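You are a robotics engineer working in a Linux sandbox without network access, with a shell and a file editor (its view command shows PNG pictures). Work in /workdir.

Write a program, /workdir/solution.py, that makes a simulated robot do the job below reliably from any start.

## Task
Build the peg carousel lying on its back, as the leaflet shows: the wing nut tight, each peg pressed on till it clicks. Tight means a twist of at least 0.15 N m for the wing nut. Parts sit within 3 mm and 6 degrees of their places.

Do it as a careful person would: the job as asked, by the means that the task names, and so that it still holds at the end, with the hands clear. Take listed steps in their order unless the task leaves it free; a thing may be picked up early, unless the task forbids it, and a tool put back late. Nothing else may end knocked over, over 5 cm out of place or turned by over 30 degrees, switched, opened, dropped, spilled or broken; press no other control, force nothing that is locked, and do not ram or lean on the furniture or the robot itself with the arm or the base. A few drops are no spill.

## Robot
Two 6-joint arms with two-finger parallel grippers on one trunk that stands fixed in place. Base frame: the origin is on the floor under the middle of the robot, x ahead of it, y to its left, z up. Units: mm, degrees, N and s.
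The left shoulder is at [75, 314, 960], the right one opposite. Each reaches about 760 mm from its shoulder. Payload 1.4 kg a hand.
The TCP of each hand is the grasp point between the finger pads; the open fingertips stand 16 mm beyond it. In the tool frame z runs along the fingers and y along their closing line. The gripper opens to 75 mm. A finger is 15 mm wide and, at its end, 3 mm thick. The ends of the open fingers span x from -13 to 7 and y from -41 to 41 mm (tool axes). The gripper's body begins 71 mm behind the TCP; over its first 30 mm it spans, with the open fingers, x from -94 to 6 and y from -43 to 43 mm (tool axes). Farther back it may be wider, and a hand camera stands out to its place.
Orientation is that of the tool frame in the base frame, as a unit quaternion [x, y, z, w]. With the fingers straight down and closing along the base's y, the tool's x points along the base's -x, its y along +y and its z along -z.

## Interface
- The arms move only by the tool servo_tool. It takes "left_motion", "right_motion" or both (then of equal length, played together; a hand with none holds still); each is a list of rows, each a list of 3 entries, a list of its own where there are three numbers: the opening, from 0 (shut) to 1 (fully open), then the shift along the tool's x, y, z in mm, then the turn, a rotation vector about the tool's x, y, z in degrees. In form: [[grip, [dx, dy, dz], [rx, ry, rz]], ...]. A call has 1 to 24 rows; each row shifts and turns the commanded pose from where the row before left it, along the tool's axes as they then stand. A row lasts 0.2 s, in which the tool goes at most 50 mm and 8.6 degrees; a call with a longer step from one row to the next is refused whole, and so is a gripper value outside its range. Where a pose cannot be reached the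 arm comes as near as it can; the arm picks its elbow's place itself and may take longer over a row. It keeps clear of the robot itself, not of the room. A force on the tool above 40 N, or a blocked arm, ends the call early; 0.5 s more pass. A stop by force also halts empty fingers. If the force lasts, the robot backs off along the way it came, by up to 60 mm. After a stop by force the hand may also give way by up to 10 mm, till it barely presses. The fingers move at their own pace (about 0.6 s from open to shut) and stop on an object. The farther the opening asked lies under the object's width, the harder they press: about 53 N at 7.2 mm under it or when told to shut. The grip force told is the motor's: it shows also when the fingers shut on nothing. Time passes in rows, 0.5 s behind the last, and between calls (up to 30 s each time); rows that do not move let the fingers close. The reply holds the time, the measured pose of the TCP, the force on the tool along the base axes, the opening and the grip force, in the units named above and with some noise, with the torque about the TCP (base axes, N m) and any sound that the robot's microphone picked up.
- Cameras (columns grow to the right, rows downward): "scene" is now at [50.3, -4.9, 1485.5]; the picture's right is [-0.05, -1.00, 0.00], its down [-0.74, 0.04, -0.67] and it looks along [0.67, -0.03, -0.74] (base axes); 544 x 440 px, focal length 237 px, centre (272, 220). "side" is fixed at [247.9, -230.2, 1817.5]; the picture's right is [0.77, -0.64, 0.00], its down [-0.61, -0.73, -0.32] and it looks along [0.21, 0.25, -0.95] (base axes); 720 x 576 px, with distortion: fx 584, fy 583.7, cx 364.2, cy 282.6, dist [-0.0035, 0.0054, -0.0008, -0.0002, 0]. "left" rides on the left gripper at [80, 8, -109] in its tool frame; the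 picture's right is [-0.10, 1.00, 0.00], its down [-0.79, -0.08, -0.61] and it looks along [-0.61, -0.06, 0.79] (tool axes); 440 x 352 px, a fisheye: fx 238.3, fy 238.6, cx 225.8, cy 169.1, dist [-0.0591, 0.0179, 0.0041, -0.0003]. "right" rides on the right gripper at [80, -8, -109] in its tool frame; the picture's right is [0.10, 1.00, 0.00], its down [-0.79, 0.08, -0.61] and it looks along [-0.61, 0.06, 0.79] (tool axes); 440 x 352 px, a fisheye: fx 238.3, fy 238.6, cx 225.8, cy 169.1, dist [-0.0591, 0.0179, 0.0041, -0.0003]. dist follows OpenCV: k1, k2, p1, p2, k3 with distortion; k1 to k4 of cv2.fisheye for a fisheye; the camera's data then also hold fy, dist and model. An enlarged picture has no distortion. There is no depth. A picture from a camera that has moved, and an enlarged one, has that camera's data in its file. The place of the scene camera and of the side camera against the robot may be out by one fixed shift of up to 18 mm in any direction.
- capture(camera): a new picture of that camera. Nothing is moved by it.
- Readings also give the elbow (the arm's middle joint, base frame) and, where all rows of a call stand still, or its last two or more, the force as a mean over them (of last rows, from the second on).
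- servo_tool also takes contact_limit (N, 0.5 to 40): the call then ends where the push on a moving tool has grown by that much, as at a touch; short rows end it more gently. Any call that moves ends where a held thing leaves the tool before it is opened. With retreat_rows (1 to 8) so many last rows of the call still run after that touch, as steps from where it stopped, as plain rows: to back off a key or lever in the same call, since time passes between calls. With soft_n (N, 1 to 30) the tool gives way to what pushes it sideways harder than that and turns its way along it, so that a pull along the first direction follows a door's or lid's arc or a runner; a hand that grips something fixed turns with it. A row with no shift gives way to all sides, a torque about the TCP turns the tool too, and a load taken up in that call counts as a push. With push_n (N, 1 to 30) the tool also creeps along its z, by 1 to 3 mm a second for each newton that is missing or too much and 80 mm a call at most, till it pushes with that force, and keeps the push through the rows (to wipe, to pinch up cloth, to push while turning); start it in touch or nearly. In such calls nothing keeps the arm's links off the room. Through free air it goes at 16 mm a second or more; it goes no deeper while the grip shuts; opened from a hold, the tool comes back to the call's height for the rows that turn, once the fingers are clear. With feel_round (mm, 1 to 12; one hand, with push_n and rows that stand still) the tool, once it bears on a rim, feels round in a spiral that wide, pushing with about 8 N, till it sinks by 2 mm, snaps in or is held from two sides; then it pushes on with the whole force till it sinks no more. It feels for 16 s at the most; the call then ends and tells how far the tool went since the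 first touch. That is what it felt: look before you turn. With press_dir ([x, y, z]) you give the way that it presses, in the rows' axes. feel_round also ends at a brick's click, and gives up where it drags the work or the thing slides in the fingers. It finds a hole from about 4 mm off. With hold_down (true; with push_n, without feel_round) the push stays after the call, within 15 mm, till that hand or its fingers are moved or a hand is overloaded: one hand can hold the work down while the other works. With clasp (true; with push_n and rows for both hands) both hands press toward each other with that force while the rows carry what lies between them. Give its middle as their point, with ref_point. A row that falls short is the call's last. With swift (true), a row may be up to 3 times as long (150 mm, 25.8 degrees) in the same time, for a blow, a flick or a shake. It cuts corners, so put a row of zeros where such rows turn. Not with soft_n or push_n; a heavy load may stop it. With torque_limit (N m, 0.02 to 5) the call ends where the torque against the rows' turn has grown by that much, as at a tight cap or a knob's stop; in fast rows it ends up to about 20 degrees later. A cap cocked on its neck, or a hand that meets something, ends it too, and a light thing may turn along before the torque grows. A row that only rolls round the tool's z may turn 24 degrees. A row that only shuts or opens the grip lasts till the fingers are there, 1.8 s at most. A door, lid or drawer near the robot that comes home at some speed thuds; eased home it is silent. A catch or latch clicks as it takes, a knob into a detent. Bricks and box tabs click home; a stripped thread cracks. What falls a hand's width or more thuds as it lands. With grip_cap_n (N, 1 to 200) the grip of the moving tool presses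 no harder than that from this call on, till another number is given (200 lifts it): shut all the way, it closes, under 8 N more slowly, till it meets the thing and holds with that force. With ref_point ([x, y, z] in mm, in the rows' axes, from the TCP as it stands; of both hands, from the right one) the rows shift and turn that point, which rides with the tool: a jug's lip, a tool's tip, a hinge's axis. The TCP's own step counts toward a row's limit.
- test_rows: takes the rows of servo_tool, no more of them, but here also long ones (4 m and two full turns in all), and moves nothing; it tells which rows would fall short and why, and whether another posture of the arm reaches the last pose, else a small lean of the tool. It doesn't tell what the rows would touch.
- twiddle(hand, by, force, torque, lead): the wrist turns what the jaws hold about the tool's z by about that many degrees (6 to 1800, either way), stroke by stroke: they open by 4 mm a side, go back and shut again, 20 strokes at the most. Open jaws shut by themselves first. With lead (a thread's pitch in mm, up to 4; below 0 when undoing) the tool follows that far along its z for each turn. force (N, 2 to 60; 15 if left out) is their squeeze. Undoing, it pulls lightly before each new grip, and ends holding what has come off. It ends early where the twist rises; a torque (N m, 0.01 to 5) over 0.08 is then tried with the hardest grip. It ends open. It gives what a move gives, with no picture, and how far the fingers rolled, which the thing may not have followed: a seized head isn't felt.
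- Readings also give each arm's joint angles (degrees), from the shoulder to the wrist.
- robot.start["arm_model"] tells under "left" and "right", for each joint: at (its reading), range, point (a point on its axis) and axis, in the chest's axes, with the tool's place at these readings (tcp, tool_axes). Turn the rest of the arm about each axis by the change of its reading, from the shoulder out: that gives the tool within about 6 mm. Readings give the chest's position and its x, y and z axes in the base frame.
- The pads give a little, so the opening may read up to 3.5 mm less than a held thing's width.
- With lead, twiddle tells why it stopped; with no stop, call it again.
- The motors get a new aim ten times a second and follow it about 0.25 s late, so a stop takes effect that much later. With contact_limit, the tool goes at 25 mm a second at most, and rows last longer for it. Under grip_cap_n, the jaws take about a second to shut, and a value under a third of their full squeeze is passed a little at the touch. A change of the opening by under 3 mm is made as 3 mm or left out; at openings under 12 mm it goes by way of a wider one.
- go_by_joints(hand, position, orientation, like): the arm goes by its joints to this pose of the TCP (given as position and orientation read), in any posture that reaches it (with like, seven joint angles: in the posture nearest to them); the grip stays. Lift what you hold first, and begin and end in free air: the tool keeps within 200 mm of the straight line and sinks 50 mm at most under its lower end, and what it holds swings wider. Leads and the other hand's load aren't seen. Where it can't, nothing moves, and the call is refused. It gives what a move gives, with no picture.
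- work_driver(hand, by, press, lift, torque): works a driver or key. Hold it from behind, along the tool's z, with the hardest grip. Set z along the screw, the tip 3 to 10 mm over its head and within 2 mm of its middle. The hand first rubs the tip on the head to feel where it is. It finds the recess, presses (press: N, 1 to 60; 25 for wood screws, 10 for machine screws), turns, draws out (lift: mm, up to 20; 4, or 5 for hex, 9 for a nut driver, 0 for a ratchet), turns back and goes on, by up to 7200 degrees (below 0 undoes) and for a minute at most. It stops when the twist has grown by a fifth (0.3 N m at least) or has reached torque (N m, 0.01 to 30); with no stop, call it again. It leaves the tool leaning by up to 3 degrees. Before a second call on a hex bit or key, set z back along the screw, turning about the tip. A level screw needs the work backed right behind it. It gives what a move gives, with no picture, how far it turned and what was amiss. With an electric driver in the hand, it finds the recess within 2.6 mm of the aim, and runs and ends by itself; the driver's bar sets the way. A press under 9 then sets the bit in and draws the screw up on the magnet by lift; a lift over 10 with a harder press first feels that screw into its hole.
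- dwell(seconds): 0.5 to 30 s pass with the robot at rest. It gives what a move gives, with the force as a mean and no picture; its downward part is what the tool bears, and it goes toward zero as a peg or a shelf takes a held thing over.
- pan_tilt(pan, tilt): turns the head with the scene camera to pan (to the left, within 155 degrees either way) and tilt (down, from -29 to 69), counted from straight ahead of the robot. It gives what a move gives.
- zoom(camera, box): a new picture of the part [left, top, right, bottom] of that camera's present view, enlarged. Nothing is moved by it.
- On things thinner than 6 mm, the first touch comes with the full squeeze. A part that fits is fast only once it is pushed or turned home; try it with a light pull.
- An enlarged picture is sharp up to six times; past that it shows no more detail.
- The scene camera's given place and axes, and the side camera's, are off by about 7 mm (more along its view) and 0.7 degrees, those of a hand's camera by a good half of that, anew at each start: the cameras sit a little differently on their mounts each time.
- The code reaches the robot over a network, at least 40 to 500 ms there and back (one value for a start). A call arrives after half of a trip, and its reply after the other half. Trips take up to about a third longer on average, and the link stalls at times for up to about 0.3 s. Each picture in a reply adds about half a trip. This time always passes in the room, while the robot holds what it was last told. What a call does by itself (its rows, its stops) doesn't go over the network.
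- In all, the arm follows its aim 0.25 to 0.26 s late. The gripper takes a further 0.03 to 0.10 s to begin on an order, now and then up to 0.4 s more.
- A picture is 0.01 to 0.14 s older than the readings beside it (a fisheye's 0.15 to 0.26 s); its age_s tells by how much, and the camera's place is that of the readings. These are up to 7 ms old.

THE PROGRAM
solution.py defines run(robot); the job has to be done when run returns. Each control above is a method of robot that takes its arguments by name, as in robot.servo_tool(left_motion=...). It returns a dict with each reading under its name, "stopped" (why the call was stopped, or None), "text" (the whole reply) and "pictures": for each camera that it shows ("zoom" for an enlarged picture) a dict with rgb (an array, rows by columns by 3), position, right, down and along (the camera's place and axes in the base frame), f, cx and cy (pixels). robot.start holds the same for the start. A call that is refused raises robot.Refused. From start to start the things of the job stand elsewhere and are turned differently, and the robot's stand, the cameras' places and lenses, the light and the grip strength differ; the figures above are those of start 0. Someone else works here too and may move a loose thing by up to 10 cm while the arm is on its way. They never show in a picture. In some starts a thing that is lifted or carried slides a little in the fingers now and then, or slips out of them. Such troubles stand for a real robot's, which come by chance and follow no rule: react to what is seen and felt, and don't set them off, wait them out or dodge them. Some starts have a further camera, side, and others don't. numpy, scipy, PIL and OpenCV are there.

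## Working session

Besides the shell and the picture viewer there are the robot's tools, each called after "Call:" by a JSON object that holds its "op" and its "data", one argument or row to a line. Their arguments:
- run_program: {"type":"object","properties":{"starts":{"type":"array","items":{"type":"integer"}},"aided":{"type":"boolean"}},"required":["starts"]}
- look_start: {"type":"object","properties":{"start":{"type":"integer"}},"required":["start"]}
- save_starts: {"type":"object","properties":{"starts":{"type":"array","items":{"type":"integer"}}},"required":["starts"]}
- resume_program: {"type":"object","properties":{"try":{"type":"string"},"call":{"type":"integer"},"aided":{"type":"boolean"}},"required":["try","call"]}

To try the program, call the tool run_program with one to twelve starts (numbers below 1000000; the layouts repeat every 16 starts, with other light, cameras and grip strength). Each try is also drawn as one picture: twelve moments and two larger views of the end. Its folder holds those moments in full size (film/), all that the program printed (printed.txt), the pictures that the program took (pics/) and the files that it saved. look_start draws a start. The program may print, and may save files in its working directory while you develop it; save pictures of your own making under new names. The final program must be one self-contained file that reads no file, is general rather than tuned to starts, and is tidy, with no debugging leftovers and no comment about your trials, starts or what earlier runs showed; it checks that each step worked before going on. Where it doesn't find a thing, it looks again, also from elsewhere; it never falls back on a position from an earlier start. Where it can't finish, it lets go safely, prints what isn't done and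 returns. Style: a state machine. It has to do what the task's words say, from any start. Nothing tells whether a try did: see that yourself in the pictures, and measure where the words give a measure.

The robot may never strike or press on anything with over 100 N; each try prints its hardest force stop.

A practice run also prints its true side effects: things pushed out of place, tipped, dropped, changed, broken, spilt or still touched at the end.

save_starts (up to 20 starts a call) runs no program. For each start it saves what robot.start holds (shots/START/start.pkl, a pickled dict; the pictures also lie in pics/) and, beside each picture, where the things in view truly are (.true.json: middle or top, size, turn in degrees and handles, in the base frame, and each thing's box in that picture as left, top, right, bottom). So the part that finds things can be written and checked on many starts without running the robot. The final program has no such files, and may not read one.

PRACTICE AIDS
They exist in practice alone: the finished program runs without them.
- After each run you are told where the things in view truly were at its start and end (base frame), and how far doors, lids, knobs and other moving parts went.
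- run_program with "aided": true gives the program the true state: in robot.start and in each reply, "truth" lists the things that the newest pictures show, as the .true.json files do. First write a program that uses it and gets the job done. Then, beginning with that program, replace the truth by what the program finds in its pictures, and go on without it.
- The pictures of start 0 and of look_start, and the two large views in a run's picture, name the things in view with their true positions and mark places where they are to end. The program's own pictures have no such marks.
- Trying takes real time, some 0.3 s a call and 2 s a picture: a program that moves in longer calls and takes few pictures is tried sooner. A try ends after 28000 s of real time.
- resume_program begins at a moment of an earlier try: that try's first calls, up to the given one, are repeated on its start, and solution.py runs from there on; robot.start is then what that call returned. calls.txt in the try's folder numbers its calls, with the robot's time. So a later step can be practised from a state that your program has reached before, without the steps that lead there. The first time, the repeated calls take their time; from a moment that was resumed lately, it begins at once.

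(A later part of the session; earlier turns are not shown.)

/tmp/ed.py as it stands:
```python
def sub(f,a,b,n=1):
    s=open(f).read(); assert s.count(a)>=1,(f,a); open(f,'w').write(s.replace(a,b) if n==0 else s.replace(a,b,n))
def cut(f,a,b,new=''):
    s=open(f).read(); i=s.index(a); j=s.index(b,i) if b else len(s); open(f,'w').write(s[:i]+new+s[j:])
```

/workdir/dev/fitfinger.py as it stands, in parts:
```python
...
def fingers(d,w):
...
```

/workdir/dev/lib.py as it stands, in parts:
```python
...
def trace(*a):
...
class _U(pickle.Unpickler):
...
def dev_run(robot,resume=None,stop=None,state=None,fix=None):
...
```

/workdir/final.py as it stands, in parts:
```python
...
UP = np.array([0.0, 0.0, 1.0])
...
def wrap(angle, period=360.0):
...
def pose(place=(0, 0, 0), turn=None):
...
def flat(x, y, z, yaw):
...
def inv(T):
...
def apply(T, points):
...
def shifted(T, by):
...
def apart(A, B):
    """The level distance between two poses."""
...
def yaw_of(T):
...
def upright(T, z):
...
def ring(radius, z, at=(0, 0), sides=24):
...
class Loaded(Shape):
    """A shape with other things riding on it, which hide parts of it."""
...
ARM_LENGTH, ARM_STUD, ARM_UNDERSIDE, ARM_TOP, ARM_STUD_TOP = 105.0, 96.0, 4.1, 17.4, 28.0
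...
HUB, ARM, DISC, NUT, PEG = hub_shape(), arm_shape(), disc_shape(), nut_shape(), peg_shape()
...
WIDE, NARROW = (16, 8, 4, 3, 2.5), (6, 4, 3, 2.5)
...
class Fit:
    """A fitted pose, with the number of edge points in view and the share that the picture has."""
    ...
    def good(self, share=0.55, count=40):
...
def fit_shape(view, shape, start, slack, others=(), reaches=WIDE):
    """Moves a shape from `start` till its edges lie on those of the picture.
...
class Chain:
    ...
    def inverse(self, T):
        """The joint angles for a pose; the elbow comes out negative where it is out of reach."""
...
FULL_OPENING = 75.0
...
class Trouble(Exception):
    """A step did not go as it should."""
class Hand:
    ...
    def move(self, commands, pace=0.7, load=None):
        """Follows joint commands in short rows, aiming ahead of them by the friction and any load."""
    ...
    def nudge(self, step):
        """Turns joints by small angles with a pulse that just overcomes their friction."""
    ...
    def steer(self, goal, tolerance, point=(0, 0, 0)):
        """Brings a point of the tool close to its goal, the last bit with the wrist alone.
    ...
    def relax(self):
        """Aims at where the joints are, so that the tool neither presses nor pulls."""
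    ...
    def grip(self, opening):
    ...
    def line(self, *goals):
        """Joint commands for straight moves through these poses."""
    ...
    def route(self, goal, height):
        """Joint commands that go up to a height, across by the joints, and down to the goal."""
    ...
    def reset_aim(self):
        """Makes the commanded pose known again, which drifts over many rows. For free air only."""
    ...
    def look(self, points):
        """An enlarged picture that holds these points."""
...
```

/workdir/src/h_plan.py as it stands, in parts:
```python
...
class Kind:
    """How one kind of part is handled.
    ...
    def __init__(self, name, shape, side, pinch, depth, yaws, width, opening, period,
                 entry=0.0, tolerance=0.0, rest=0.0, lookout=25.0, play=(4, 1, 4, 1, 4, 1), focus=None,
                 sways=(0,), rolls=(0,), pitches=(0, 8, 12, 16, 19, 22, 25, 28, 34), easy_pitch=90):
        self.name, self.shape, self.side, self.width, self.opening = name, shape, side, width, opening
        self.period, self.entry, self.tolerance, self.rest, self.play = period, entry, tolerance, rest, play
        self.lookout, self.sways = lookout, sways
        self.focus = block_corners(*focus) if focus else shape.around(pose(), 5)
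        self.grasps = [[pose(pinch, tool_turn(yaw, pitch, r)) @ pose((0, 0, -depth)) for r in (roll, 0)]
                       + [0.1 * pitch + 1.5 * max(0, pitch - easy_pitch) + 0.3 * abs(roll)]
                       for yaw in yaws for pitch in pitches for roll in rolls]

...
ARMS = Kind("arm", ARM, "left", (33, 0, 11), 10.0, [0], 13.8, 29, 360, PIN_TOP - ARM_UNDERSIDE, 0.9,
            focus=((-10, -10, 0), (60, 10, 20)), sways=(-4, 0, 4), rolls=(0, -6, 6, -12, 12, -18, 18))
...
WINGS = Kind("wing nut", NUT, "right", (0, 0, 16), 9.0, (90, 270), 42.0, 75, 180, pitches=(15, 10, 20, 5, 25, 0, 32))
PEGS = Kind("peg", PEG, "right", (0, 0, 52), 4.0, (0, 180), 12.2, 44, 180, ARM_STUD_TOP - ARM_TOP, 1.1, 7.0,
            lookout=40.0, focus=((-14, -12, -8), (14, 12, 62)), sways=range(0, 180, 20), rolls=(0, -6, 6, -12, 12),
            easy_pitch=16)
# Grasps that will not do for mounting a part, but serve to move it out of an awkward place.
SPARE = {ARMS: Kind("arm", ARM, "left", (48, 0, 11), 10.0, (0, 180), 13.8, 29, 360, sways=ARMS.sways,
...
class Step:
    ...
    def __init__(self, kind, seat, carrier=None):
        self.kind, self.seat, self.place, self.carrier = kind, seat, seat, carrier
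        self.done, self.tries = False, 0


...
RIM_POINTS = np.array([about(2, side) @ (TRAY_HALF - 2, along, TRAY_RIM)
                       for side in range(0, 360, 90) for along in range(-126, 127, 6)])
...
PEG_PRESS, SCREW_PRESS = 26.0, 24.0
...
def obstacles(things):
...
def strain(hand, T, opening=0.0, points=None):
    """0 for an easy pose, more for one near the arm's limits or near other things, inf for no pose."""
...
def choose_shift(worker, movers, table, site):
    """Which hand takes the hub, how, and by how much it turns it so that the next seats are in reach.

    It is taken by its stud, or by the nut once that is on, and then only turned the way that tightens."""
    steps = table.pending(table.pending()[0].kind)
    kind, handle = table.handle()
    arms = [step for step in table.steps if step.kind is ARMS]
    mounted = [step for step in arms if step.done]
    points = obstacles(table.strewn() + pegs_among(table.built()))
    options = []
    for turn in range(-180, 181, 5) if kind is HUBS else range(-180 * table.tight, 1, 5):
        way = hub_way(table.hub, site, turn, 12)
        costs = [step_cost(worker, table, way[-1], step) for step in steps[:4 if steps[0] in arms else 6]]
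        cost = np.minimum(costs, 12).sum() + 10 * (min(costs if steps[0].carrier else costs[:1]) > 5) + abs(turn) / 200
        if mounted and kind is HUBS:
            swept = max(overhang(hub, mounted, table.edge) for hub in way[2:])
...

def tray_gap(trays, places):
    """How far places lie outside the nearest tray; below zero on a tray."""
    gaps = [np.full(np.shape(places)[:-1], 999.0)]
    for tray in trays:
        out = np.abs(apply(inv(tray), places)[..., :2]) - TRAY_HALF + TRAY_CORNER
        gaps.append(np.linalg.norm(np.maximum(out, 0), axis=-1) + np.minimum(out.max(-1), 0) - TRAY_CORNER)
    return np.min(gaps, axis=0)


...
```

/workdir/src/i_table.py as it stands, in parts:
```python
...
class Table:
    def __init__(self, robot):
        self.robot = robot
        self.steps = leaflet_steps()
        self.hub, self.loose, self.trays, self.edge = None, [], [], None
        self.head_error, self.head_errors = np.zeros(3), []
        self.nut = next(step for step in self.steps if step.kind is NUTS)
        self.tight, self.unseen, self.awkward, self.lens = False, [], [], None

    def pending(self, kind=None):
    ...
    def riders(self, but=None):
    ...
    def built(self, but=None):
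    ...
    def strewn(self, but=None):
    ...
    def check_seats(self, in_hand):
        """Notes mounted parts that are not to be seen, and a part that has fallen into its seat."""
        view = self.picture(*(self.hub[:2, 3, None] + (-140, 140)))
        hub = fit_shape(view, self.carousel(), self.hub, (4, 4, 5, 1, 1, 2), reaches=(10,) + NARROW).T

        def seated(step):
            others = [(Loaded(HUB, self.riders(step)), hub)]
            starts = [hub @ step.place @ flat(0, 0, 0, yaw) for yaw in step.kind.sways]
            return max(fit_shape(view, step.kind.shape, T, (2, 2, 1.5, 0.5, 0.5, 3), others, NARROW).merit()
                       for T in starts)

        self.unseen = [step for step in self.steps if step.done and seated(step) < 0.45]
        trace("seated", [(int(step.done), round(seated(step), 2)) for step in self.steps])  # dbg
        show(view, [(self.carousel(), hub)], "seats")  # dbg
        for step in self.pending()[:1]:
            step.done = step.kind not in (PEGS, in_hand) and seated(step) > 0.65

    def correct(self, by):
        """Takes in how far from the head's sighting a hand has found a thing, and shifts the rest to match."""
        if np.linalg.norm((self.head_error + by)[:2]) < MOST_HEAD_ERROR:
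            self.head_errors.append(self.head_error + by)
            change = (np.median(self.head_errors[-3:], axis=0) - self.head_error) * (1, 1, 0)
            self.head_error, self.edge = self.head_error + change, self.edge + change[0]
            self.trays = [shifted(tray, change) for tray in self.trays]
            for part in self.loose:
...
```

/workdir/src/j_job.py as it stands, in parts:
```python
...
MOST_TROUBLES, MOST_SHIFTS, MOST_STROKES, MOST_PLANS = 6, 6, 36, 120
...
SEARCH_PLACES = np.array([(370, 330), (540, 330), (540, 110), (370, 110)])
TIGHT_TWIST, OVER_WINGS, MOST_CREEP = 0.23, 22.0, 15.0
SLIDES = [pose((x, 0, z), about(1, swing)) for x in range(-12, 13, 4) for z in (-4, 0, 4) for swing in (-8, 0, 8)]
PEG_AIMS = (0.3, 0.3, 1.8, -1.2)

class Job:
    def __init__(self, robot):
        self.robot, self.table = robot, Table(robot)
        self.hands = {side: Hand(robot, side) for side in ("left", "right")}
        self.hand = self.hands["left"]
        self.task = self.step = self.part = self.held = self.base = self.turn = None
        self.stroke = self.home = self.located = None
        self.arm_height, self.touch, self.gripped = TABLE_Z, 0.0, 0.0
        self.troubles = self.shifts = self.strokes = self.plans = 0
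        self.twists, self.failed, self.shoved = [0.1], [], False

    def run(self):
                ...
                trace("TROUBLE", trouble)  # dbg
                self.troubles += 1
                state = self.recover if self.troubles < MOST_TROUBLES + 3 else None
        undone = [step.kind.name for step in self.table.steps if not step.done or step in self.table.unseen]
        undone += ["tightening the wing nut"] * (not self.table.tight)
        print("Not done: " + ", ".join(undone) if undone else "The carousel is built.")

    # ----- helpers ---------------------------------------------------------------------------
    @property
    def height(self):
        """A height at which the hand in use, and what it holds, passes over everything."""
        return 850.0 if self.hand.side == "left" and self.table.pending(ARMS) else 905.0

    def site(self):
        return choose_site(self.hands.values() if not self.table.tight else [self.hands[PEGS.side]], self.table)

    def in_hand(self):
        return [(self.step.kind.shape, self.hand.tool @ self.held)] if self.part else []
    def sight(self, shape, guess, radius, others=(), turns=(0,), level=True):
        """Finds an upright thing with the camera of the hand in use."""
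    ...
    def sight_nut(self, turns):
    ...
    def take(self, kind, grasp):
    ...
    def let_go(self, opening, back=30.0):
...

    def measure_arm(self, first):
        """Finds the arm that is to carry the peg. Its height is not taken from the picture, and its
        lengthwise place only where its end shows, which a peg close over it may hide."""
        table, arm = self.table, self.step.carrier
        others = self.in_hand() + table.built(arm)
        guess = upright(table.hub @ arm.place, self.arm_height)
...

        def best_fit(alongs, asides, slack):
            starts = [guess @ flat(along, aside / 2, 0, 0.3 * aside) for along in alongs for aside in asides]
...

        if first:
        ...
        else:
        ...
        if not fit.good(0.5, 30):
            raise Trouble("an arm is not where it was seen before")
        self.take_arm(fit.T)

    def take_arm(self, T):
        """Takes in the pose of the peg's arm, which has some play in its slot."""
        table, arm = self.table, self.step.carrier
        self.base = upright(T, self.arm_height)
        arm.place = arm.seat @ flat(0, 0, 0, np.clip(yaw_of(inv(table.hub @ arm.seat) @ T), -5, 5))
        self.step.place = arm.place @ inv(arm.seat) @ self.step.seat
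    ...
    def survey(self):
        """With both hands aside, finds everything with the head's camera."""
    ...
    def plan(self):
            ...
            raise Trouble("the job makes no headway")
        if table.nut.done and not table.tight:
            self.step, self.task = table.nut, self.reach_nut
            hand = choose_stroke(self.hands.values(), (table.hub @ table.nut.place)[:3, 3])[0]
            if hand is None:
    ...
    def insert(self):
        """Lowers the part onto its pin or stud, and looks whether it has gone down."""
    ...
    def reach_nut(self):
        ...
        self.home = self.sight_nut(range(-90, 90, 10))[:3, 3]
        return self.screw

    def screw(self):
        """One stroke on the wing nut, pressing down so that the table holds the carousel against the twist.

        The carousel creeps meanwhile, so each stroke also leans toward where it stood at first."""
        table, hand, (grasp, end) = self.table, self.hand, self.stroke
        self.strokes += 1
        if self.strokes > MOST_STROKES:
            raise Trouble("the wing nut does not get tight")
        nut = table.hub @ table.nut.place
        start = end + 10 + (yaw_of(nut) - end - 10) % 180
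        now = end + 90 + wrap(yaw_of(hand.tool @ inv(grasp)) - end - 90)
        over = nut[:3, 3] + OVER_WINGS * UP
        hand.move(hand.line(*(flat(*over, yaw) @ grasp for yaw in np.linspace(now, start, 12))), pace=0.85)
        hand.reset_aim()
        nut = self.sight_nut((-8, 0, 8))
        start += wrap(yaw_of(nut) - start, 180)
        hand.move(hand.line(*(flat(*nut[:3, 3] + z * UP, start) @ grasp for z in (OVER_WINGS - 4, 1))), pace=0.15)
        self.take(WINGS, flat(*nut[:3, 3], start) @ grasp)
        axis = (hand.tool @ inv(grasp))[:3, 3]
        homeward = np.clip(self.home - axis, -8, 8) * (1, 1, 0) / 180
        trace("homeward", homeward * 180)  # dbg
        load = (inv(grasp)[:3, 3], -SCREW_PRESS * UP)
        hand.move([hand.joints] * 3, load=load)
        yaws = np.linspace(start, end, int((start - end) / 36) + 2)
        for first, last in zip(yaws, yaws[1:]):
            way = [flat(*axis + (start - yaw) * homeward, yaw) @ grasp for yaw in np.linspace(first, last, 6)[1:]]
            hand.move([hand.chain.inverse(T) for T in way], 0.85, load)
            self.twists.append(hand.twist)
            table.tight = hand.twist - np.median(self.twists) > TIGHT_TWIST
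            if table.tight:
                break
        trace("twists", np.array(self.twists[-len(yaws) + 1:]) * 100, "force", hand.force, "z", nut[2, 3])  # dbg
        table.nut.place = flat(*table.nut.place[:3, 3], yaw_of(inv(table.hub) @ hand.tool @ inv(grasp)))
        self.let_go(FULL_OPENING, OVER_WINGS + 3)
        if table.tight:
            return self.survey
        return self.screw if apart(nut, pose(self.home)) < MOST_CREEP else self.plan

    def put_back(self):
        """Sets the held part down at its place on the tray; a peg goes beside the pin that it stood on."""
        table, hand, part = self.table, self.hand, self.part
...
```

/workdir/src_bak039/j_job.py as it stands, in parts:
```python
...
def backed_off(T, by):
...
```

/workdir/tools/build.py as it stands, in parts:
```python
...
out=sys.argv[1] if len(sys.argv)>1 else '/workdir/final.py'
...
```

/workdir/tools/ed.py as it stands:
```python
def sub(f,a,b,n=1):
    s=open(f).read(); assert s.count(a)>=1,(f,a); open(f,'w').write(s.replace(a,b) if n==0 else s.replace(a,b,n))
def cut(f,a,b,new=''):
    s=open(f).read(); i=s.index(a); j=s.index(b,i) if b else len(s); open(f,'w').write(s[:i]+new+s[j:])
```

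```bash
cd /workdir && python - <<'E'
import sys; sys.path.insert(0,'tools')
from ed import *
J,T,P='src/j_job.py','src/i_table.py','src/h_plan.py'
# --- plan helpers
sub(P,'''# Grasps that will not do''','''NUDGES = Kind("arm", ARM, "right", (90, 0, 12), 11.0, (0, 180), 13.8, 40, 360, rolls=(0, -6, 6), pitches=(0, 10, 20, 30))
# Grasps that will not do''')
sub(P,"        self.done, self.tries = False, 0\n","        self.done, self.tries, self.swing = False, 0, 0.0\n")
sub(P,'''def tray_gap(trays, places):''','''def choose_nudge(hands, table, arm):
    """The first of the hands that can put its fingers astride the end of a mounted arm, and how."""
    points = np.vstack([obstacles(table.strewn())] + [apply(tray, RIM_POINTS) for tray in table.trays])
    for hand in hands:
        costs = [extra + strain(hand, table.hub @ arm.seat @ grasp, NUDGES.opening + 8, points)
                 for grasp, _, extra in NUDGES.grasps]
        if np.isfinite(min(costs)):
            trace("nudge cost", hand.side, min(costs))  # dbg
            return hand, NUDGES.grasps[np.argmin(costs)][0]
    return None, None


def tray_gap(trays, places):''')
# --- table
sub(T,'''        self.nut = next(''','''        self.arms = [step for step in self.steps if step.kind is ARMS]
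        self.nut = next(''')
sub(T,'''        """Notes mounted parts that are not to be seen, and a part that has fallen into its seat."""''',
'''        """Notes mounted parts that are not to be seen, a part that has fallen into its seat, and the
        angles by which the arms are swung aside in their slots."""''')
sub(T,'''            step.done = step.kind not in (PEGS, in_hand) and seated(step) > 0.65
''','''            step.done = step.kind not in (PEGS, in_hand) and seated(step) > 0.65
        for arm in self.arms * self.nut.done:
            others = [(Loaded(HUB, self.riders(arm)), hub)]
            fit = max((fit_shape(view, ARM, hub @ arm.seat @ flat(0, 0, 0, swing), (0.4, 0.5, 0.2, 0.2, 0.2, 3), others,
                                 NARROW) for swing in (-2.5, 0, 2.5)), key=Fit.merit)
            aside = apply(inv(hub @ arm.seat) @ fit.T, (ARM_STUD, 0, 0))[1]
            arm.swing = np.degrees(aside / ARM_STUD) * fit.good(0.6)
        trace("swings", np.array([arm.swing for arm in self.arms]))  # dbg
''')
sub(P,'''    arms = [step for step in table.steps if step.kind is ARMS]
    mounted = [step for step in arms if step.done]''','''    arms, mounted = table.arms, [arm for arm in table.arms if arm.done]''')
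# --- job
sub(J,"TIGHT_TWIST, OVER_WINGS, MOST_CREEP = 0.23, 22.0, 15.0\n","""TIGHT_TWIST, OVER_WINGS, MOST_CREEP = 0.23, 22.0, 15.0
MOST_SWING, LEAST_SWING, MOST_ROUNDS, SLACK = 1.3, 0.6, 3, 100.0
""")
sub(J,"        self.troubles = self.shifts = self.strokes = self.plans = 0\n        self.twists, self.failed, self.shoved = [0.1], [], False\n",
"        self.troubles = self.shifts = self.strokes = self.plans = self.rounds = 0\n        self.twists, self.failed, self.shoved = [0.1], [], False\n        self.slack, self.crooked = 0.0, []\n")
sub(J,'''        if table.nut.done and not table.tight:
            self.step, self.task = table.nut, self.reach_nut
''','''        if table.tight and len(table.pending()) == len(table.arms) and self.rounds < MOST_ROUNDS and not self.part:
            if max(abs(arm.swing) for arm in table.arms) > MOST_SWING:
                table.tight, self.slack, self.rounds = False, SLACK, self.rounds + 1
        hands = sorted(self.hands.values(), key=lambda hand: hand is not self.hand)
        nudgers = {arm: choose_nudge(hands, table, arm)[0] for arm in self.crooked if abs(arm.swing) > LEAST_SWING}
        self.crooked = sorted((arm for arm in nudgers if nudgers[arm]), key=lambda arm: hands.index(nudgers[arm]))
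        if self.crooked:
            hand, self.task = nudgers[self.crooked[0]], self.straighten
        elif table.nut.done and not table.tight:
            self.step, self.task = table.nut, self.reach_nut
''')
cut(J,"    def screw(self):","    def put_back(self):",'''    def screw(self):
        """One stroke that tightens the wing nut."""
        table, hand, end = self.table, self.hand, self.stroke[1]
        self.strokes += 1
        if self.strokes > MOST_STROKES:
            raise Trouble("the wing nut does not get tight")
        for _ in self.turn_nut(self.grip_nut(end + 10), end):
            self.twists.append(hand.twist)
            table.tight = hand.twist - np.median(self.twists) > TIGHT_TWIST
            if table.tight:
                break
        trace("twists", np.array(self.twists[-6:]) * 100, "force", hand.force)  # dbg
        self.leave_nut()
        if table.tight:
            self.troubles = 0
            return self.survey
        return self.screw if apart(table.hub, pose(self.home)) < MOST_CREEP else self.plan

    def slacken(self):
        """One stroke that undoes the nut a little, since it clamps the arms where they lie crooked."""
        end = self.stroke[1]
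        start = self.grip_nut(end)
        goal = min(start + self.slack + 10, end + 190)
        self.slack = max(0.0, self.slack - (goal - start))
        twists = [self.hand.twist for _ in self.turn_nut(start, goal)]
        trace("undo", goal - start, np.array(twists) * 100)  # dbg
        self.leave_nut()
        if self.slack:
            return self.slacken
        self.crooked = list(self.table.arms)
        return self.survey

    def straighten(self):
        """Pushes the end of a crooked arm to the middle of its play, with one of the closing fingers."""
        table, hand, arm = self.table, self.hand, self.crooked.pop(0)
        grasp, swing, side = choose_nudge([hand], table, arm)[1], flat(0, 0, 0, arm.swing), np.sign(arm.swing)
        if grasp is None:
            return self.plan
        grasp, hand.opening = pose((0, -3.5 * side, 0)) @ grasp, NUDGES.opening
        hand.move(hand.route(backed_off(table.hub @ arm.seat @ grasp, 40), 830.0))
        hand.reset_aim()
        seat = self.sight(ARM, table.hub @ arm.seat @ swing, 14, table.built(arm)) @ inv(swing)
        hand.move(hand.line(backed_off(seat @ grasp, 15)), pace=0.3)
        hand.steer(backed_off(seat @ grasp, 15), 2.0)
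        hand.move(hand.line(seat @ grasp), pace=0.15)
        hand.steer(seat @ grasp, 1.5)
        seat = self.sight(ARM, seat @ swing, 4, table.built(arm)) @ inv(swing)
        middle = apply(inv(hand.tool) @ seat, (90, 0, 12))
        aside = middle[1] * side * np.sign(grasp[1, 1])
        hand.grip(NUDGES.width + 2 * max(aside, 1.0))
        trace("nudge", arm.swing, middle, aside, hand.opening, hand.width)  # dbg
        hand.grip(NUDGES.opening)  # dbg
        trace("after", apply(inv(seat) @ self.sight(ARM, seat, 4, table.built(arm)), (90, 0, 0))[1])  # dbg
        self.let_go(NUDGES.opening)
        return self.plan

''')
sub(J,'''        return self.screw

    def screw''','''        return self.slacken if self.slack else self.screw

    def screw''')
sub(J,'''    @property
    def seat(self):''','''    def grip_nut(self, least):
        """Takes the nut by its wings, at the first yaw from `least` on that fits them, and tells that yaw."""
        table, hand, (grasp, end) = self.table, self.hand, self.stroke
        nut = table.hub @ table.nut.place
        start = least + (yaw_of(nut) - least) % 180
        now = end + 90 + wrap(yaw_of(hand.tool @ inv(grasp)) - end - 90)
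        over = nut[:3, 3] + OVER_WINGS * UP
        hand.move(hand.line(*(flat(*over, yaw) @ grasp for yaw in np.linspace(now, start, 12))), pace=0.85)
        hand.reset_aim()
        nut = self.sight_nut((-8, 0, 8))
        start += wrap(yaw_of(nut) - start, 180)
        hand.move(hand.line(*(flat(*nut[:3, 3] + z * UP, start) @ grasp for z in (OVER_WINGS - 4, 1))), pace=0.15)
        self.take(WINGS, flat(*nut[:3, 3], start) @ grasp)
        return start

    def turn_nut(self, start, goal):
        """Turns the nut piece by piece, pressing down so that the table holds the carousel against the twist.

        The carousel creeps meanwhile, so the hand also leans toward where it stood at first."""
        hand, grasp = self.hand, self.stroke[0]
        axis = (hand.tool @ inv(grasp))[:3, 3]
        homeward = np.clip(self.home - axis, -8, 8) * (1, 1, 0) / 180
        trace("homeward", homeward * 180)  # dbg
        load = (inv(grasp)[:3, 3], -SCREW_PRESS * UP)
        hand.move([hand.joints] * 3, load=load)
        yaws = np.linspace(start, goal, int(abs(start - goal) / 36) + 2)
        for first, last in zip(yaws, yaws[1:]):
            way = [flat(*axis + abs(start - yaw) * homeward, yaw) @ grasp for yaw in np.linspace(first, last, 6)[1:]]
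            hand.move([hand.chain.inverse(T) for T in way], 0.85, load)
            yield

    def leave_nut(self):
        table, nut = self.table, self.hand.tool @ inv(self.stroke[0])
        table.nut.place = flat(*table.nut.place[:3, 3], yaw_of(inv(table.hub) @ nut))
        self.let_go(FULL_OPENING, OVER_WINGS + 3)

    @property
    def seat(self):''')
sub(J,'''        hand = self.hand
        hand.relax()
        if self.part and hand.width''','''        hand, self.slack, self.crooked = self.hand, 0.0, []
        hand.relax()
        if self.part and hand.width''')
E
cat > solution.py <<'E'
import sys; sys.path.insert(0,'/workdir/dev')
from lib import *
def fix(job):
    job.slack,job.crooked,job.rounds=0.0,[],0
    job.table.arms=job.table.steps[:6]
    for s in job.table.steps: s.swing=0.0
def run(robot):
    dev_run(robot,resume=('047_start133',571),fix=fix,stop=lambda job,name:name=='fetch' or name=='shift_hub')
E
python -c "import sys; sys.path.insert(0,'dev'); import lib"
```

```text
(no output)
```

Call:
{"op": "resume_program", "data": {
  "try": "047_start133",
  "call": 571,
  "aided": true
}}

```text
start 133: the program ran to its end; ended at 1443 s after 184 calls; force stops 0; side effects: none; picture: runs/048_start133/film.png
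truly, at the start (base frame, mm): carousel hub middle [524.0, -21.0, 761.0], turned -149.0 degrees; carousel arm middle [417.0, 246.0, 758.0], turned -87.0 degrees; carousel arm middle [460.0, 248.0, 758.0], turned -87.0 degrees; carousel arm middle [503.0, 250.0, 758.0], turned -87.0 degrees; carousel arm middle [546.0, 252.0, 758.0], turned -87.0 degrees; carousel arm middle [589.0, 255.0, 758.0], turned -87.0 degrees; carousel arm middle [632.0, 257.0, 758.0], turned -87.0 degrees; locking disc middle [620.0, -278.0, 749.0], turned -97.0 degrees; swivel peg middle [465.0, -232.0, 781.0], turned -97.0 degrees; swivel peg middle [455.0, -307.0, 781.0], turned -97.0 degrees; swivel peg middle [446.0, -381.0, 781.0], turned -97.0 degrees; swivel peg middle [534.0, -241.0, 781.0], turned -97.0 degrees; swivel peg middle [525.0, -316.0, 781.0], turned -97.0 degrees; swivel peg middle [515.0, -390.0, 781.0], turned -97.0 degrees; wing nut middle [607.0, -382.0, 755.0], turned -97.0 degrees; peg tray middle [540.0, -318.0, 746.0], turned -97.0 degrees
truly, at the end (base frame, mm): carousel hub middle [420.0, -60.0, 761.0], turned 140.0 degrees; carousel arm middle [508.0, -7.0, 754.0], turned 21.0 degrees; carousel arm middle [431.0, -100.0, 754.0], turned -100.0 degrees; carousel arm middle [378.0, -56.0, 754.0], turned -160.0 degrees; carousel arm middle [390.0, 12.0, 754.0], turned 140.0 degrees; carousel arm middle [454.0, 37.0, 754.0], turned 81.0 degrees; carousel arm middle [497.0, -76.0, 754.0], turned -40.0 degrees; locking disc middle [443.0, -32.0, 763.0], turned 180.0 degrees; swivel peg middle [465.0, -232.0, 781.0], turned -97.0 degrees; swivel peg middle [455.0, -307.0, 781.0], turned -97.0 degrees; swivel peg middle [446.0, -381.0, 781.0], turned -97.0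 degrees; swivel peg middle [534.0, -241.0, 781.0], turned -97.0 degrees; swivel peg middle [525.0, -316.0, 781.0], turned -97.0 degrees; swivel peg middle [515.0, -390.0, 781.0], turned -97.0 degrees; wing nut middle [443.0, -32.0, 779.0], turned 133.0 degrees; peg tray middle [540.0, -318.0, 746.0], turned -97.0 degrees
real 185 s, cpu 30 s
```

```bash
cd /workdir && grep -a -v -E "steer|spot|seated|reset|nudge cost" runs/048_start133/log.txt | cut -c1-150
```

```text
[571] STATE survey
[579] hub 1.57 0.88 306 [ 3.9 -2.1  2.9] [ 0.1 -0.8  1.2]
[580] swings [ 1.9  2.2  0.5 -2.2 -1.9 -0.8]
[580] STATE plan
[580] SWING hub 444 -30 -159 |   2   3  -0  -2  -2   0 | nut -68 z768
[580] STATE locate
[585] sight 0.65 431 raw [ 1.3 -3.   0.7] now [ 2.1 -3.7] -0.64 zero [ 0.  -1.3  1.6  0.3  0.  -0.2]
[586] sight 0.79 214 raw [ 0.8  0.2 -1.3] now [0.8 0.2] 46.62 zero [ 0.  -1.3  1.6  0.3  0.  -0.2]
[586] STATE reach_nut
[586] stroke right [10. -0.  0.] 220
[588] sight 0.66 361 raw [0.6 0.2 1. ] now [ 0.8 -0.1] -0.14 zero [ 0.  -1.2  1.7  0.2  0.1 -0.2]
[589] sight 0.80 201 raw [0.7 0.5 0.5] now [0.7 0.5] 0.26 zero [ 0.  -1.2  1.7  0.2  0.1 -0.2]
[589] STATE slacken
[592] sight 0.74 201 raw [-0.4  0.8  0.2] now [-0.4  0.8] 0.05 zero [ 0.  -1.2  1.7  0.2  0.1 -0.2]
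[595] grasp error [-1.3 -0.2 -0.9] [ 0.5 -0.1 -0.1]
[596] width 40.70
[596] homeward [-0.7 -1.4 -0. ]
[600] undo 97.34 [-14. -10. -12.]
[603] STATE slacken
[603] SWING hub 444 -31 -159 |   3   3   1  -2  -2   0 | nut 28 z768
[607] sight 0.76 208 raw [ 1.1 -1.8  0. ] now [ 1.1 -1.8] -0.59 zero [ 0.  -1.2  1.7  0.2  0.1 -0.2]
[609] grasp error [ 0.3 -0.  -0.3] [ 0.  -0.  -0.2]
[610] width 40.70
[610] homeward [-0.7  0.9 -0. ]
[612] undo 12.66 [-7.]
[615] STATE survey
[615] SWING hub 444 -31 -159 |   3   3  -0  -2  -1   0 | nut 40 z768
[623] hub 1.59 0.86 302 [1.1 3.6 3.1] [ 0.1 -0.5 -2.9]
[624] swings [ 1.8  1.9  0.1 -2.4 -1.8 -0.6]
[624] STATE plan
[624] STATE locate
[629] sight 0.62 435 raw [ 0.1 -1.1  0.5] now [ 0.5 -1.2] -1.33 zero [ 0.  -1.3  1.9  0.   0.2 -0.2]
[630] sight 0.77 212 raw [ 0.8  0.3 -0.6] now [0.8 0.3] -0.50 zero [ 0.  -1.3  1.9  0.   0.2 -0.2]
[630] STATE straighten
[633] sight 0.91 220 raw [-1.6 -1.4 -0.4] now [-2.  -0.8] 0.76 zero [ 0.  -1.4  1.9 -0.  -0.  -0.5]
[638] sight 0.85 215 raw [-0.1  0.1 -0.3] now [-0.   0.8] 0.12 zero [-0.  -1.5  1.7  0.  -0.1 -0.5]
[639] nudge 1.80 [ 0.7 -3.3  9.7] 3.27 20.34 20.70
[641] sight 0.93 216 raw [ 1.2  0.1 -2.1] now [0.8 0.6] -0.46 zero [ 0.  -1.5  1.6  0.1 -0.3 -0.7]
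[641] after -0.01
[644] STATE plan
[644] SWING hub 444 -31 -159 |  -0   3  -0  -2  -1   0 | nut 40 z768
[644] STATE straighten
[647] sight 0.93 216 raw [-2.4  3.4  3.7] now [-2.2  3.2] 1.16 zero [ 0.  -1.6  1.5  0.3 -0.2 -0.6]
[653] sight 0.85 204 raw [1.1 0.1 5.2] now [1.4 0.2] -0.11 zero [ 0.  -1.8  1.2  0.8 -0.2 -0.5]
[654] nudge 1.90 [-0.2 -2.9 11.2] 2.91 19.62 19.80
[656] sight 0.92 202 raw [ 0.3 -0.4  5.3] now [ 0.7 -0.5] -0.45 zero [-0.  -1.8  1.   1.2 -0.1 -0.4]
[656] after 0.02
[659] STATE plan
[659] SWING hub 444 -31 -159 |  -0   1  -0  -2  -1   0 | nut 40 z768
[659] STATE straighten
[662] sight 0.92 169 raw [-3.5  2.6  3.4] now [-3.5  2.6] -0.07 zero [-0.  -1.8  1.   1.2 -0.1 -0.4]
[670] sight 0.71 167 raw [ 1.2 -0.1  3.1] now [ 1.  -0.2] 0.02 zero [-0.  -1.5  0.9  1.1 -0.2 -0.5]
[671] nudge -2.39 [-0.4 -5.  11.7] 5.03 23.86 23.70
[673] sight 0.74 167 raw [ 0.3 -0.6  2.7] now [ 0.2 -0.7] 0.91 zero [-0.  -1.3  0.8  1.1 -0.2 -0.6]
[673] after 1.12
[676] STATE plan
[676] SWING hub 444 -31 -159 |  -0   1  -0   1  -1   0 | nut 40 z768
[676] STATE straighten
[679] sight 0.73 136 raw [-13.7  -0.4   2.1] now [-13.7  -0.5] 0.24 zero [-0.  -1.3  0.8  1.1 -0.2 -0.6]
[686] sight 0.67 111 raw [-2.2 -0.2  2.3] now [-2.2 -0.3] 0.16 zero [-0.  -1.2  0.8  1.2 -0.2 -0.6]
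[687] nudge -1.77 [ 2.6 -3.   9.9] 2.98 19.77 19.80
[689] sight 0.72 97 raw [-4.5 -2.5  1.7] now [-4.5 -2.6] 0.70 zero [-0.  -1.2  0.7  1.2 -0.2 -0.6]
[689] after 0.35
[692] STATE plan
[692] SWING hub 444 -31 -159 |  -0   1  -0   1   1   0 | nut 40 z768
[692] STATE straighten
[695] sight 1.00 158 raw [-3.3  5.1  2.6] now [-3.2  5.1] 0.45 zero [-0.  -1.2  0.7  1.2 -0.1 -0.5]
[700] sight 0.87 158 raw [0.4 0.7 2.7] now [0.5 0.8] 0.10 zero [-0.  -1.1  0.7  1.1 -0.  -0.5]
[701] nudge -0.63 [-0.3 -2.7 10.8] 2.74 19.28 19.80
[703] sight 0.87 156 raw [0.  0.4 1.8] now [0.  0.4] -0.37 zero [-0.  -1.   0.7  1.1 -0.  -0.5]
[703] after -0.28
[706] STATE plan
[706] STATE reach_nut
[706] stroke right [10. -0.  0.] 220
[708] sight 0.67 354 raw [-2.4  3.3  1. ] now [-2.1  3. ] 0.44 zero [-0.  -0.9  0.8  1.   0.1 -0.6]
[709] sight 0.70 195 raw [0.4 0.3 1. ] now [0.4 0.3] 0.11 zero [-0.  -0.9  0.8  1.   0.1 -0.6]
[709] STATE screw
[713] sight 0.79 200 raw [ 1.8 -1.8 -0.4] now [ 1.8 -1.8] -0.15 zero [-0.  -0.9  0.8  1.   0.1 -0.6]
[716] grasp error [-0.7  0.8 -1.4] [ 0.  -0.4 -0.1]
[717] width 40.70
[717] homeward [-2.7  1.3 -0. ]
[719] twists [ 6. 10. 23. 26. 33.  5.] force [ 1.7  1.6 21.9]
[722] STATE screw
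[722] SWING hub 444 -31 -159 |  -0   1  -0   1   1   0 | nut 20 z768
[726] sight 0.70 201 raw [-2.5  1.4  0.3] now [-2.5  1.4] -0.10 zero [-0.  -0.9  0.8  1.   0.1 -0.6]
[732] grasp error [ 0.2 -0.4 -1.2] [ 0.1 -0.2  0.2]
[733] width 40.70
[733] homeward [ 0.   0.5 -0. ]
[737] twists [26. 33.  5.  8. 13. 36.] force [ 1.4  1.2 22.6]
[740] STATE survey
[740] SWING hub 444 -32 -160 |   0   0  -0   1   1   0 | nut -67 z768
[748] hub 1.58 0.87 300 [ 3.2 -1.5  2.4] [ 0.4 -0.5  0.7]
[749] swings [-0.2 -0.2  0.   0.4  1.   0.1]
[749] STATE plan
[749] plan peg [ 0.   inf  0.  14.3 20.8  1.6] [444.5 -35.7] -159.30 site [465. -36.] 24.53 edge 328.00
[749] STATE locate
[754] sight 0.57 438 raw [-1.2  0.4 -0.2] now [-1.8  0.8] -0.66 zero [-0.  -0.9  0.8  1.  -0.1 -0.5]
[755] sight 0.80 208 raw [ 0.7  0.3 -1.3] now [0.7 0.3] 0.76 zero [-0.  -0.9  0.8  1.  -0.1 -0.5]
[755] STATE fetch
```

```bash
cd /workdir && python - <<'E'
import sys; sys.path.insert(0,'tools')
from ed import *
J,T,P='src/j_job.py','src/i_table.py','src/h_plan.py'
sub(J,"MOST_SWING, LEAST_SWING, MOST_ROUNDS, SLACK = 1.3, 0.6, 3, 100.0","MOST_SWING, LEAST_SWING, MOST_ROUNDS, SLACK = 1.25, 0.7, 3, 70.0")
cut(J,"        if table.tight and len(table.pending())","        elif table.nut.done and not table.tight:",'''        if self.crooked:
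            hand, self.task = self.crooked[0][0], self.straighten
''')
cut(J,"    def measure_arm(self, first):","        def best_fit",'''    def find_arm(self, arm, guess, first):
        """Finds a mounted arm. Its height is not taken from the picture, and its lengthwise place
        only where its end shows, which a peg close over it may hide."""
        others = self.in_hand() + self.table.built(arm)
        view = self.hand.look(apply(guess, ring(40 if first else 36, ARM_TOP, (ARM_STUD - 16, 0))))

''')
sub(J,'''            raise Trouble("an arm is not where it was seen before")
        self.take_arm(fit.T)

    def take_arm(self, T):
        """Takes in the pose of the peg's arm, which has some play in its slot."""
        table, arm = self.table, self.step.carrier
''','''            raise Trouble("an arm is not where it was seen before")
        return fit.T

    def measure_arm(self, first):
        """Finds the arm that is to carry the peg, which has some play in its slot."""
        table, arm = self.table, self.step.carrier
        T = self.find_arm(arm, upright(table.hub @ arm.place, self.arm_height), first)
''')
sub(J,'''    def leave_nut(self):''','''    def crooked_arms(self, least):
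        """The arms that are swung aside by more than this and within reach, each with its hand and grasp."""
        hands = sorted(self.hands.values(), key=lambda hand: hand is not self.hand)
        nudges = [(*choose_nudge(hands, self.table, arm), arm) for arm in self.table.arms if abs(arm.swing) > least]
        return [nudge for hand in hands for nudge in nudges if nudge[0] is hand]

    def leave_nut(self):''')
s=open(J).read()
i=s.index("    def crooked_arms"); j=s.index("    def leave_nut"); k=s.index("    @property\n    def seat(self)")
s=s[:i]+s[j:k]+s[i:j]+s[k:]; open(J,'w').write(s)
sub(J,'''            self.troubles = 0
            return self.survey
        return self.screw if apart(table.hub, pose(self.home)) < MOST_CREEP else self.plan
''','''            return self.check_arms
        return self.screw if apart(table.hub, pose(self.home)) < MOST_CREEP else self.plan

    def check_arms(self):
        """Looks whether the tight nut has clamped an arm askew; it is then to be undone a little."""
        following, self.troubles = self.survey(), 0
        if self.rounds < MOST_ROUNDS and self.crooked_arms(MOST_SWING):
            self.table.tight, self.slack, self.rounds = False, SLACK, self.rounds + 1
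        return following
''')
cut(J,"    def slacken(self):","    def put_back(self):",'''    def slacken(self):
        """One stroke that undoes the nut, till the arms are free to be straightened."""
        end = self.stroke[1]
        start = self.grip_nut(end)
        goal = min(start + self.slack + 25, end + 190)
        for _ in self.turn_nut(start, goal):
            trace("undo", goal - start, self.hand.twist)  # dbg
            self.slack = max(0.0, self.slack - _)
        self.leave_nut()
        if self.slack:
            return self.slacken
        following = self.survey()
        self.crooked = self.crooked_arms(LEAST_SWING)
        return following

    def straighten(self):
        """Pushes the end of a crooked arm to the middle of its play, with one of the closing fingers."""
        table, (hand, grasp, arm) = self.table, self.crooked.pop(0)
        swing, side = flat(0, 0, 0, arm.swing), np.sign(arm.swing)
        seat, grasp, hand.opening = table.hub @ arm.seat, shifted(grasp, (0, -3.5 * side, 0)), NUDGES.opening
        hand.move(hand.route(backed_off(seat @ grasp, 35), 830.0))
        hand.reset_aim()
        seat = self.find_arm(arm, seat @ swing, True) @ inv(swing)
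        hand.move(hand.line(backed_off(seat @ grasp, 15)), pace=0.3)
        hand.steer(backed_off(seat @ grasp, 15), 2.0)
        hand.move(hand.line(seat @ grasp), pace=0.15)
        hand.steer(seat @ grasp, 1.5)
        seat = self.find_arm(arm, seat @ swing, False) @ inv(swing)
        aside = side * np.sign(grasp[1, 1]) * apply(inv(hand.tool) @ seat, NUDGES.pinch)[1]
        hand.grip(NUDGES.width + 2 * max(aside, 1.0))
        trace("nudge", arm.swing, aside, hand.opening, hand.width)  # dbg
        self.let_go(NUDGES.opening)
        return self.plan

''')
sub(J,'''        for _ in self.turn_nut(start, goal):
            trace("undo", goal - start, self.hand.twist)  # dbg
            self.slack = max(0.0, self.slack - _)
''','''        self.slack = max(0.0, self.slack - sum(self.turn_nut(start, goal)))
        trace("undo", goal - start, self.hand.twist)  # dbg
''')
sub(J,"            yield\n","            yield last - first\n")
sub(J,'''        """Turns the nut piece by piece, pressing down so that the table holds the carousel against the twist.

        The carousel creeps meanwhile, so the hand also leans toward where it stood at first."""''','''        """Turns the nut, and yields the angle of each piece of the way.

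        The hand presses down, so that the table holds the carousel against the twist. The carousel
        creeps meanwhile, so the hand also leans toward where it stood at first."""''')
sub(P,"        self.lookout, self.sways = lookout, sways\n","        self.pinch, self.lookout, self.sways = pinch, lookout, sways\n")
E
cat > dev/t_nudge.py <<'E'
import sys,glob,re; sys.path.insert(0,'/workdir/dev')
import lib; from lib import *
for d in sorted(glob.glob('/workdir/runs/04[25]_start*')):
    L=open(d+'/log.txt',errors='ignore').read().split('\n'); tw=[i for i,l in enumerate(L) if 'twists' in l]
    if not tw: continue
    n=next(int(re.match(r'\[(\d+)',l)[1]) for l in L[tw[-1]:] if 'STATE plan' in l)
    job,name=lib._U(open(f'{d}/ck_{n:04d}.pkl','rb')).load(); t=job.table
    hands=sorted(job.hands.values(),key=lambda h:h is not job.hand); out=[]
    points=np.vstack([obstacles(t.strewn())]+[apply(tr,RIM_POINTS) for tr in t.trays])
    for arm in t.steps[:6]:
        out.append('/'.join('%4.1f'%min(e+strain(h,t.hub@arm.seat@g,48,points) for g,_,e in NUDGES.grasps) for h in hands))
    print(d[-12:],job.hand.side[0],t.hub[:2,3],' '.join(out))
E
python dev/t_nudge.py
```

```text
042_start100 r [429.9 -43.7]  0.0/ 0.0  2.0/ 0.0  2.0/ 4.8  0.0/ inf  0.0/ 4.8  0.0/ 0.0
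042_start104 r [361.1  64. ]  2.0/ inf  2.6/ 0.0  3.0/ 0.0  0.0/ 1.0  0.0/ 1.0  inf/ 4.4
042_start109 r [338.6  30. ]  1.0/ 0.0  2.0/ 0.0  2.0/ 0.0  0.0/ 1.0  0.0/ 0.0  inf/ inf
042_start112 r [426.6  56.2]  0.0/ 0.0  4.8/ 0.0 13.9/ 1.0  3.0/ 3.0  0.0/ 2.0  0.0/ 0.0
042_start113 r [410.8  -6.7]  0.0/ 0.0  0.0/ 0.0  1.0/ 0.0  2.0/ 0.0  2.0/ 3.0  0.0/ 3.0
042_start114 r [378.4 -88. ]  0.0/ 0.0  0.0/ 0.0  1.0/ 3.0  0.0/ 9.1  0.0/ 3.0  inf/ 4.5
042_start115 r [428.9  16.6]  0.0/ 0.0  3.0/ 0.0  3.0/ 2.0  2.0/ 3.0  0.0/ 2.0  0.0/ 0.0
042_start116 r [438.8 -45.7]  0.0/ 0.0  2.0/ 0.0  2.0/ 5.7  0.0/ inf  0.0/ 4.8  0.0/ 0.0
042_start117 r [434.6 -35.9]  0.0/ 0.0  2.0/ 0.0  2.5/ 3.0  0.0/ 3.0  0.0/ 3.0  0.0/ 0.0
042_start118 r [427.9 -79.7]  0.0/ 0.0  2.0/ 0.0  2.0/ 4.8  0.0/ inf  0.0/ 4.8  0.0/ 0.0
042_start119 r [ 293.1 -113.4]  0.0/ 3.0  inf/ inf  inf/ inf  0.0/ 0.0  0.0/ 1.0  0.0/ 3.0
045_start121 r [431.4 -91.2]  0.0/ 0.0  2.0/ 0.0  2.0/11.7  0.0/ inf  0.0/11.8  0.0/ 0.0
045_start122 r [353.5  42.4]  0.0/ 1.0  0.0/ 0.0  inf/ inf  1.0/ 0.0  2.0/ 0.0  2.0/ 0.0
045_start123 r [435.5 -58.4]  0.0/ 0.0  2.0/ 0.0  2.0/ 4.8  0.0/ inf  0.0/ 4.8  0.0/ 0.0
045_start124 r [372.8 -31.1]  0.0/ 0.0  1.0/ 0.0  1.4/ 1.0  0.0/ 2.0  0.0/ 2.0  inf/ 4.0
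045_start125 r [348.2  51.6]  1.0/ 0.0  3.0/ 0.0  2.0/ 0.0  0.0/ 1.0  0.0/ 0.0  inf/ inf
045_start126 r [435.2 -66.3]  0.0/ 0.0  2.0/ 0.0  2.0/ 4.6  0.0/ inf  0.0/ 3.9  0.0/ 0.0
045_start127 r [ 393.3 -102.4]  0.0/ 0.0  0.0/ 0.0  1.0/ 4.8  0.0/ inf  0.0/ 4.8  1.0/ 1.0
045_start128 r [431.7  52.7]  0.0/ 0.0  4.8/ 0.0 12.7/ 2.0  3.0/ 3.0  0.0/ 2.0  0.0/ 0.0
045_start129 r [409.4  -2. ]  0.0/ 3.0  0.0/ 0.0  0.0/ 0.0  1.0/ 0.0  2.1/ 0.0  2.0/ 3.0
045_start130 r [384.6 -92.8]  0.0/ 0.0  0.0/ 0.0  1.0/ 4.0  0.0/ inf  0.0/ 4.8  inf/ 2.6
045_start131 r [425.8  16.9]  0.0/ 0.0  3.0/ 0.0  3.0/ 2.0  2.0/ 3.0  0.0/ 2.0  0.0/ 0.0
045_start132 r [427.7 -49.2]  0.0/ 0.0  2.0/ 0.0  2.0/ 4.8  0.0/ inf  0.0/ 4.8  0.0/ 0.0
```

```bash
cd /workdir && python - <<'E'
import sys; sys.path.insert(0,'tools')
from ed import *
P='src/h_plan.py'
sub(P,'''NUDGES = Kind("arm", ARM, "right", (90, 0, 12), 11.0, (0, 180), 13.8, 40, 360, rolls=(0, -6, 6), pitches=(0, 10, 20, 30))''',
'''NUDGES = Kind("arm", ARM, "right", (88, 0, 12), 11.0, (0, 180), 13.8, 40, 360, rolls=(0, -7, 7, -14, 14),
              pitches=(0, 10, 20, 30, 38, -8, -15))''')
sub(P,"    points = np.vstack([obstacles(table.strewn())] + [apply(tray, RIM_POINTS) for tray in table.trays])\n    for hand in hands:",
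"    points = np.vstack([obstacles(table.strewn() + table.built(arm))]\n                       + [apply(tray, RIM_POINTS) for tray in table.trays])\n    for hand in hands:")
sub(P,"[0.1 * pitch + 1.5","[0.1 * abs(pitch) + 1.5")
sub('dev/t_nudge.py',"    for arm in t.steps[:6]:\n","    for arm in t.steps[:6]:\n        points=np.vstack([obstacles(t.strewn()+t.built(arm))]+[apply(tr,RIM_POINTS) for tr in t.trays])\n")
E
git -C /workdir status >/dev/null 2>&1; time python dev/t_nudge.py
```

```text
042_start100 r [429.9 -43.7]  0.0/ 0.0  2.0/ 0.0  2.0/ 5.1  0.0/ 6.1  0.0/ 5.1  0.0/ 0.0
042_start104 r [361.1  64. ]  0.8/ 0.8  2.0/ 0.0  3.0/ 0.0  0.0/ 1.0  0.0/ 1.0  1.5/ 1.5
042_start109 r [338.6  30. ]  1.0/ 0.0  2.0/ 0.0  2.0/ 0.0  0.0/ 1.0  0.0/ 0.0  2.2/ 2.2
042_start112 r [426.6  56.2]  0.0/ 0.0  5.1/ 0.0  8.4/ 1.0  3.0/ 2.6  0.0/ 2.0  0.0/ 0.0
042_start113 r [410.8  -6.7]  0.0/ 0.0  0.0/ 0.0  1.0/ 0.0  2.0/ 0.0  2.0/ 3.0  0.0/ 3.0
042_start114 r [378.4 -88. ]  0.0/ 0.0  0.0/ 0.0  1.0/ 3.0  0.0/ 5.1  0.0/ 3.0  1.1/ 1.1
042_start115 r [428.9  16.6]  0.0/ 0.0  3.0/ 0.0  3.0/ 2.0  2.0/ 3.0  0.0/ 2.0  0.0/ 0.0
042_start116 r [438.8 -45.7]  0.0/ 0.0  2.0/ 0.0  2.0/ 5.1  0.0/ 6.0  0.0/ 5.1  0.0/ 0.0
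042_start117 r [434.6 -35.9]  0.0/ 0.0  2.0/ 0.0  2.0/ 3.0  0.0/ 3.0  0.0/ 3.0  0.0/ 0.0
042_start118 r [427.9 -79.7]  0.0/ 0.0  2.0/ 0.0  2.0/ 5.1  0.0/ 5.1  0.0/ 5.1  0.0/ 0.0
042_start119 r [ 293.1 -113.4]  0.0/ 2.5  inf/ inf  4.0/ 4.0  0.0/ 0.0  0.0/ 1.0  0.0/ 3.0
045_start121 r [431.4 -91.2]  0.0/ 0.0  1.2/ 0.0  2.0/ 7.2  0.0/12.9  0.0/ 7.2  0.0/ 0.0
045_start122 r [353.5  42.4]  0.0/ 1.0  0.0/ 0.0  2.0/ 2.0  1.0/ 0.0  2.0/ 0.0  2.0/ 0.0
045_start123 r [435.5 -58.4]  0.0/ 0.0  2.0/ 0.0  2.0/ 5.1  0.0/ 5.5  0.0/ 5.1  0.0/ 0.0
045_start124 r [372.8 -31.1]  0.0/ 0.0  1.0/ 0.0  1.0/ 1.0  0.0/ 2.0  0.0/ 2.0  1.8/ 1.8
045_start125 r [348.2  51.6]  1.0/ 0.0  3.0/ 0.0  2.0/ 0.0  0.0/ 0.2  0.0/ 0.0  2.4/ 2.4
045_start126 r [435.2 -66.3]  0.0/ 0.0  2.0/ 0.0  2.0/ 3.9  0.0/ 6.1  0.0/ 3.3  0.0/ 0.0
045_start127 r [ 393.3 -102.4]  0.0/ 0.0  0.0/ 0.0  1.0/ 5.1  0.0/ 5.1  0.0/ 5.1  0.0/ 0.0
045_start128 r [431.7  52.7]  0.0/ 0.0  5.1/ 0.0  9.5/ 2.0  3.0/ 3.0  0.0/ 1.9  0.0/ 0.0
045_start129 r [409.4  -2. ]  0.0/ 3.0  0.0/ 0.0  0.0/ 0.0  1.0/ 0.0  2.0/ 0.0  2.0/ 3.0
045_start130 r [384.6 -92.8]  0.0/ 0.0  0.0/ 0.0  1.0/ 3.4  0.0/ 5.0  0.0/ 5.1  0.8/ 0.8
045_start131 r [425.8  16.9]  0.0/ 0.0  3.0/ 0.0  3.0/ 2.0  2.0/ 3.0  0.0/ 2.0  0.0/ 0.0
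045_start132 r [427.7 -49.2]  0.0/ 0.0  2.0/ 0.0  2.0/ 5.1  0.0/ 6.2  0.0/ 5.1  0.0/ 0.0
real	0m7.420s
user	0m6.776s
sys	0m0.080s
```

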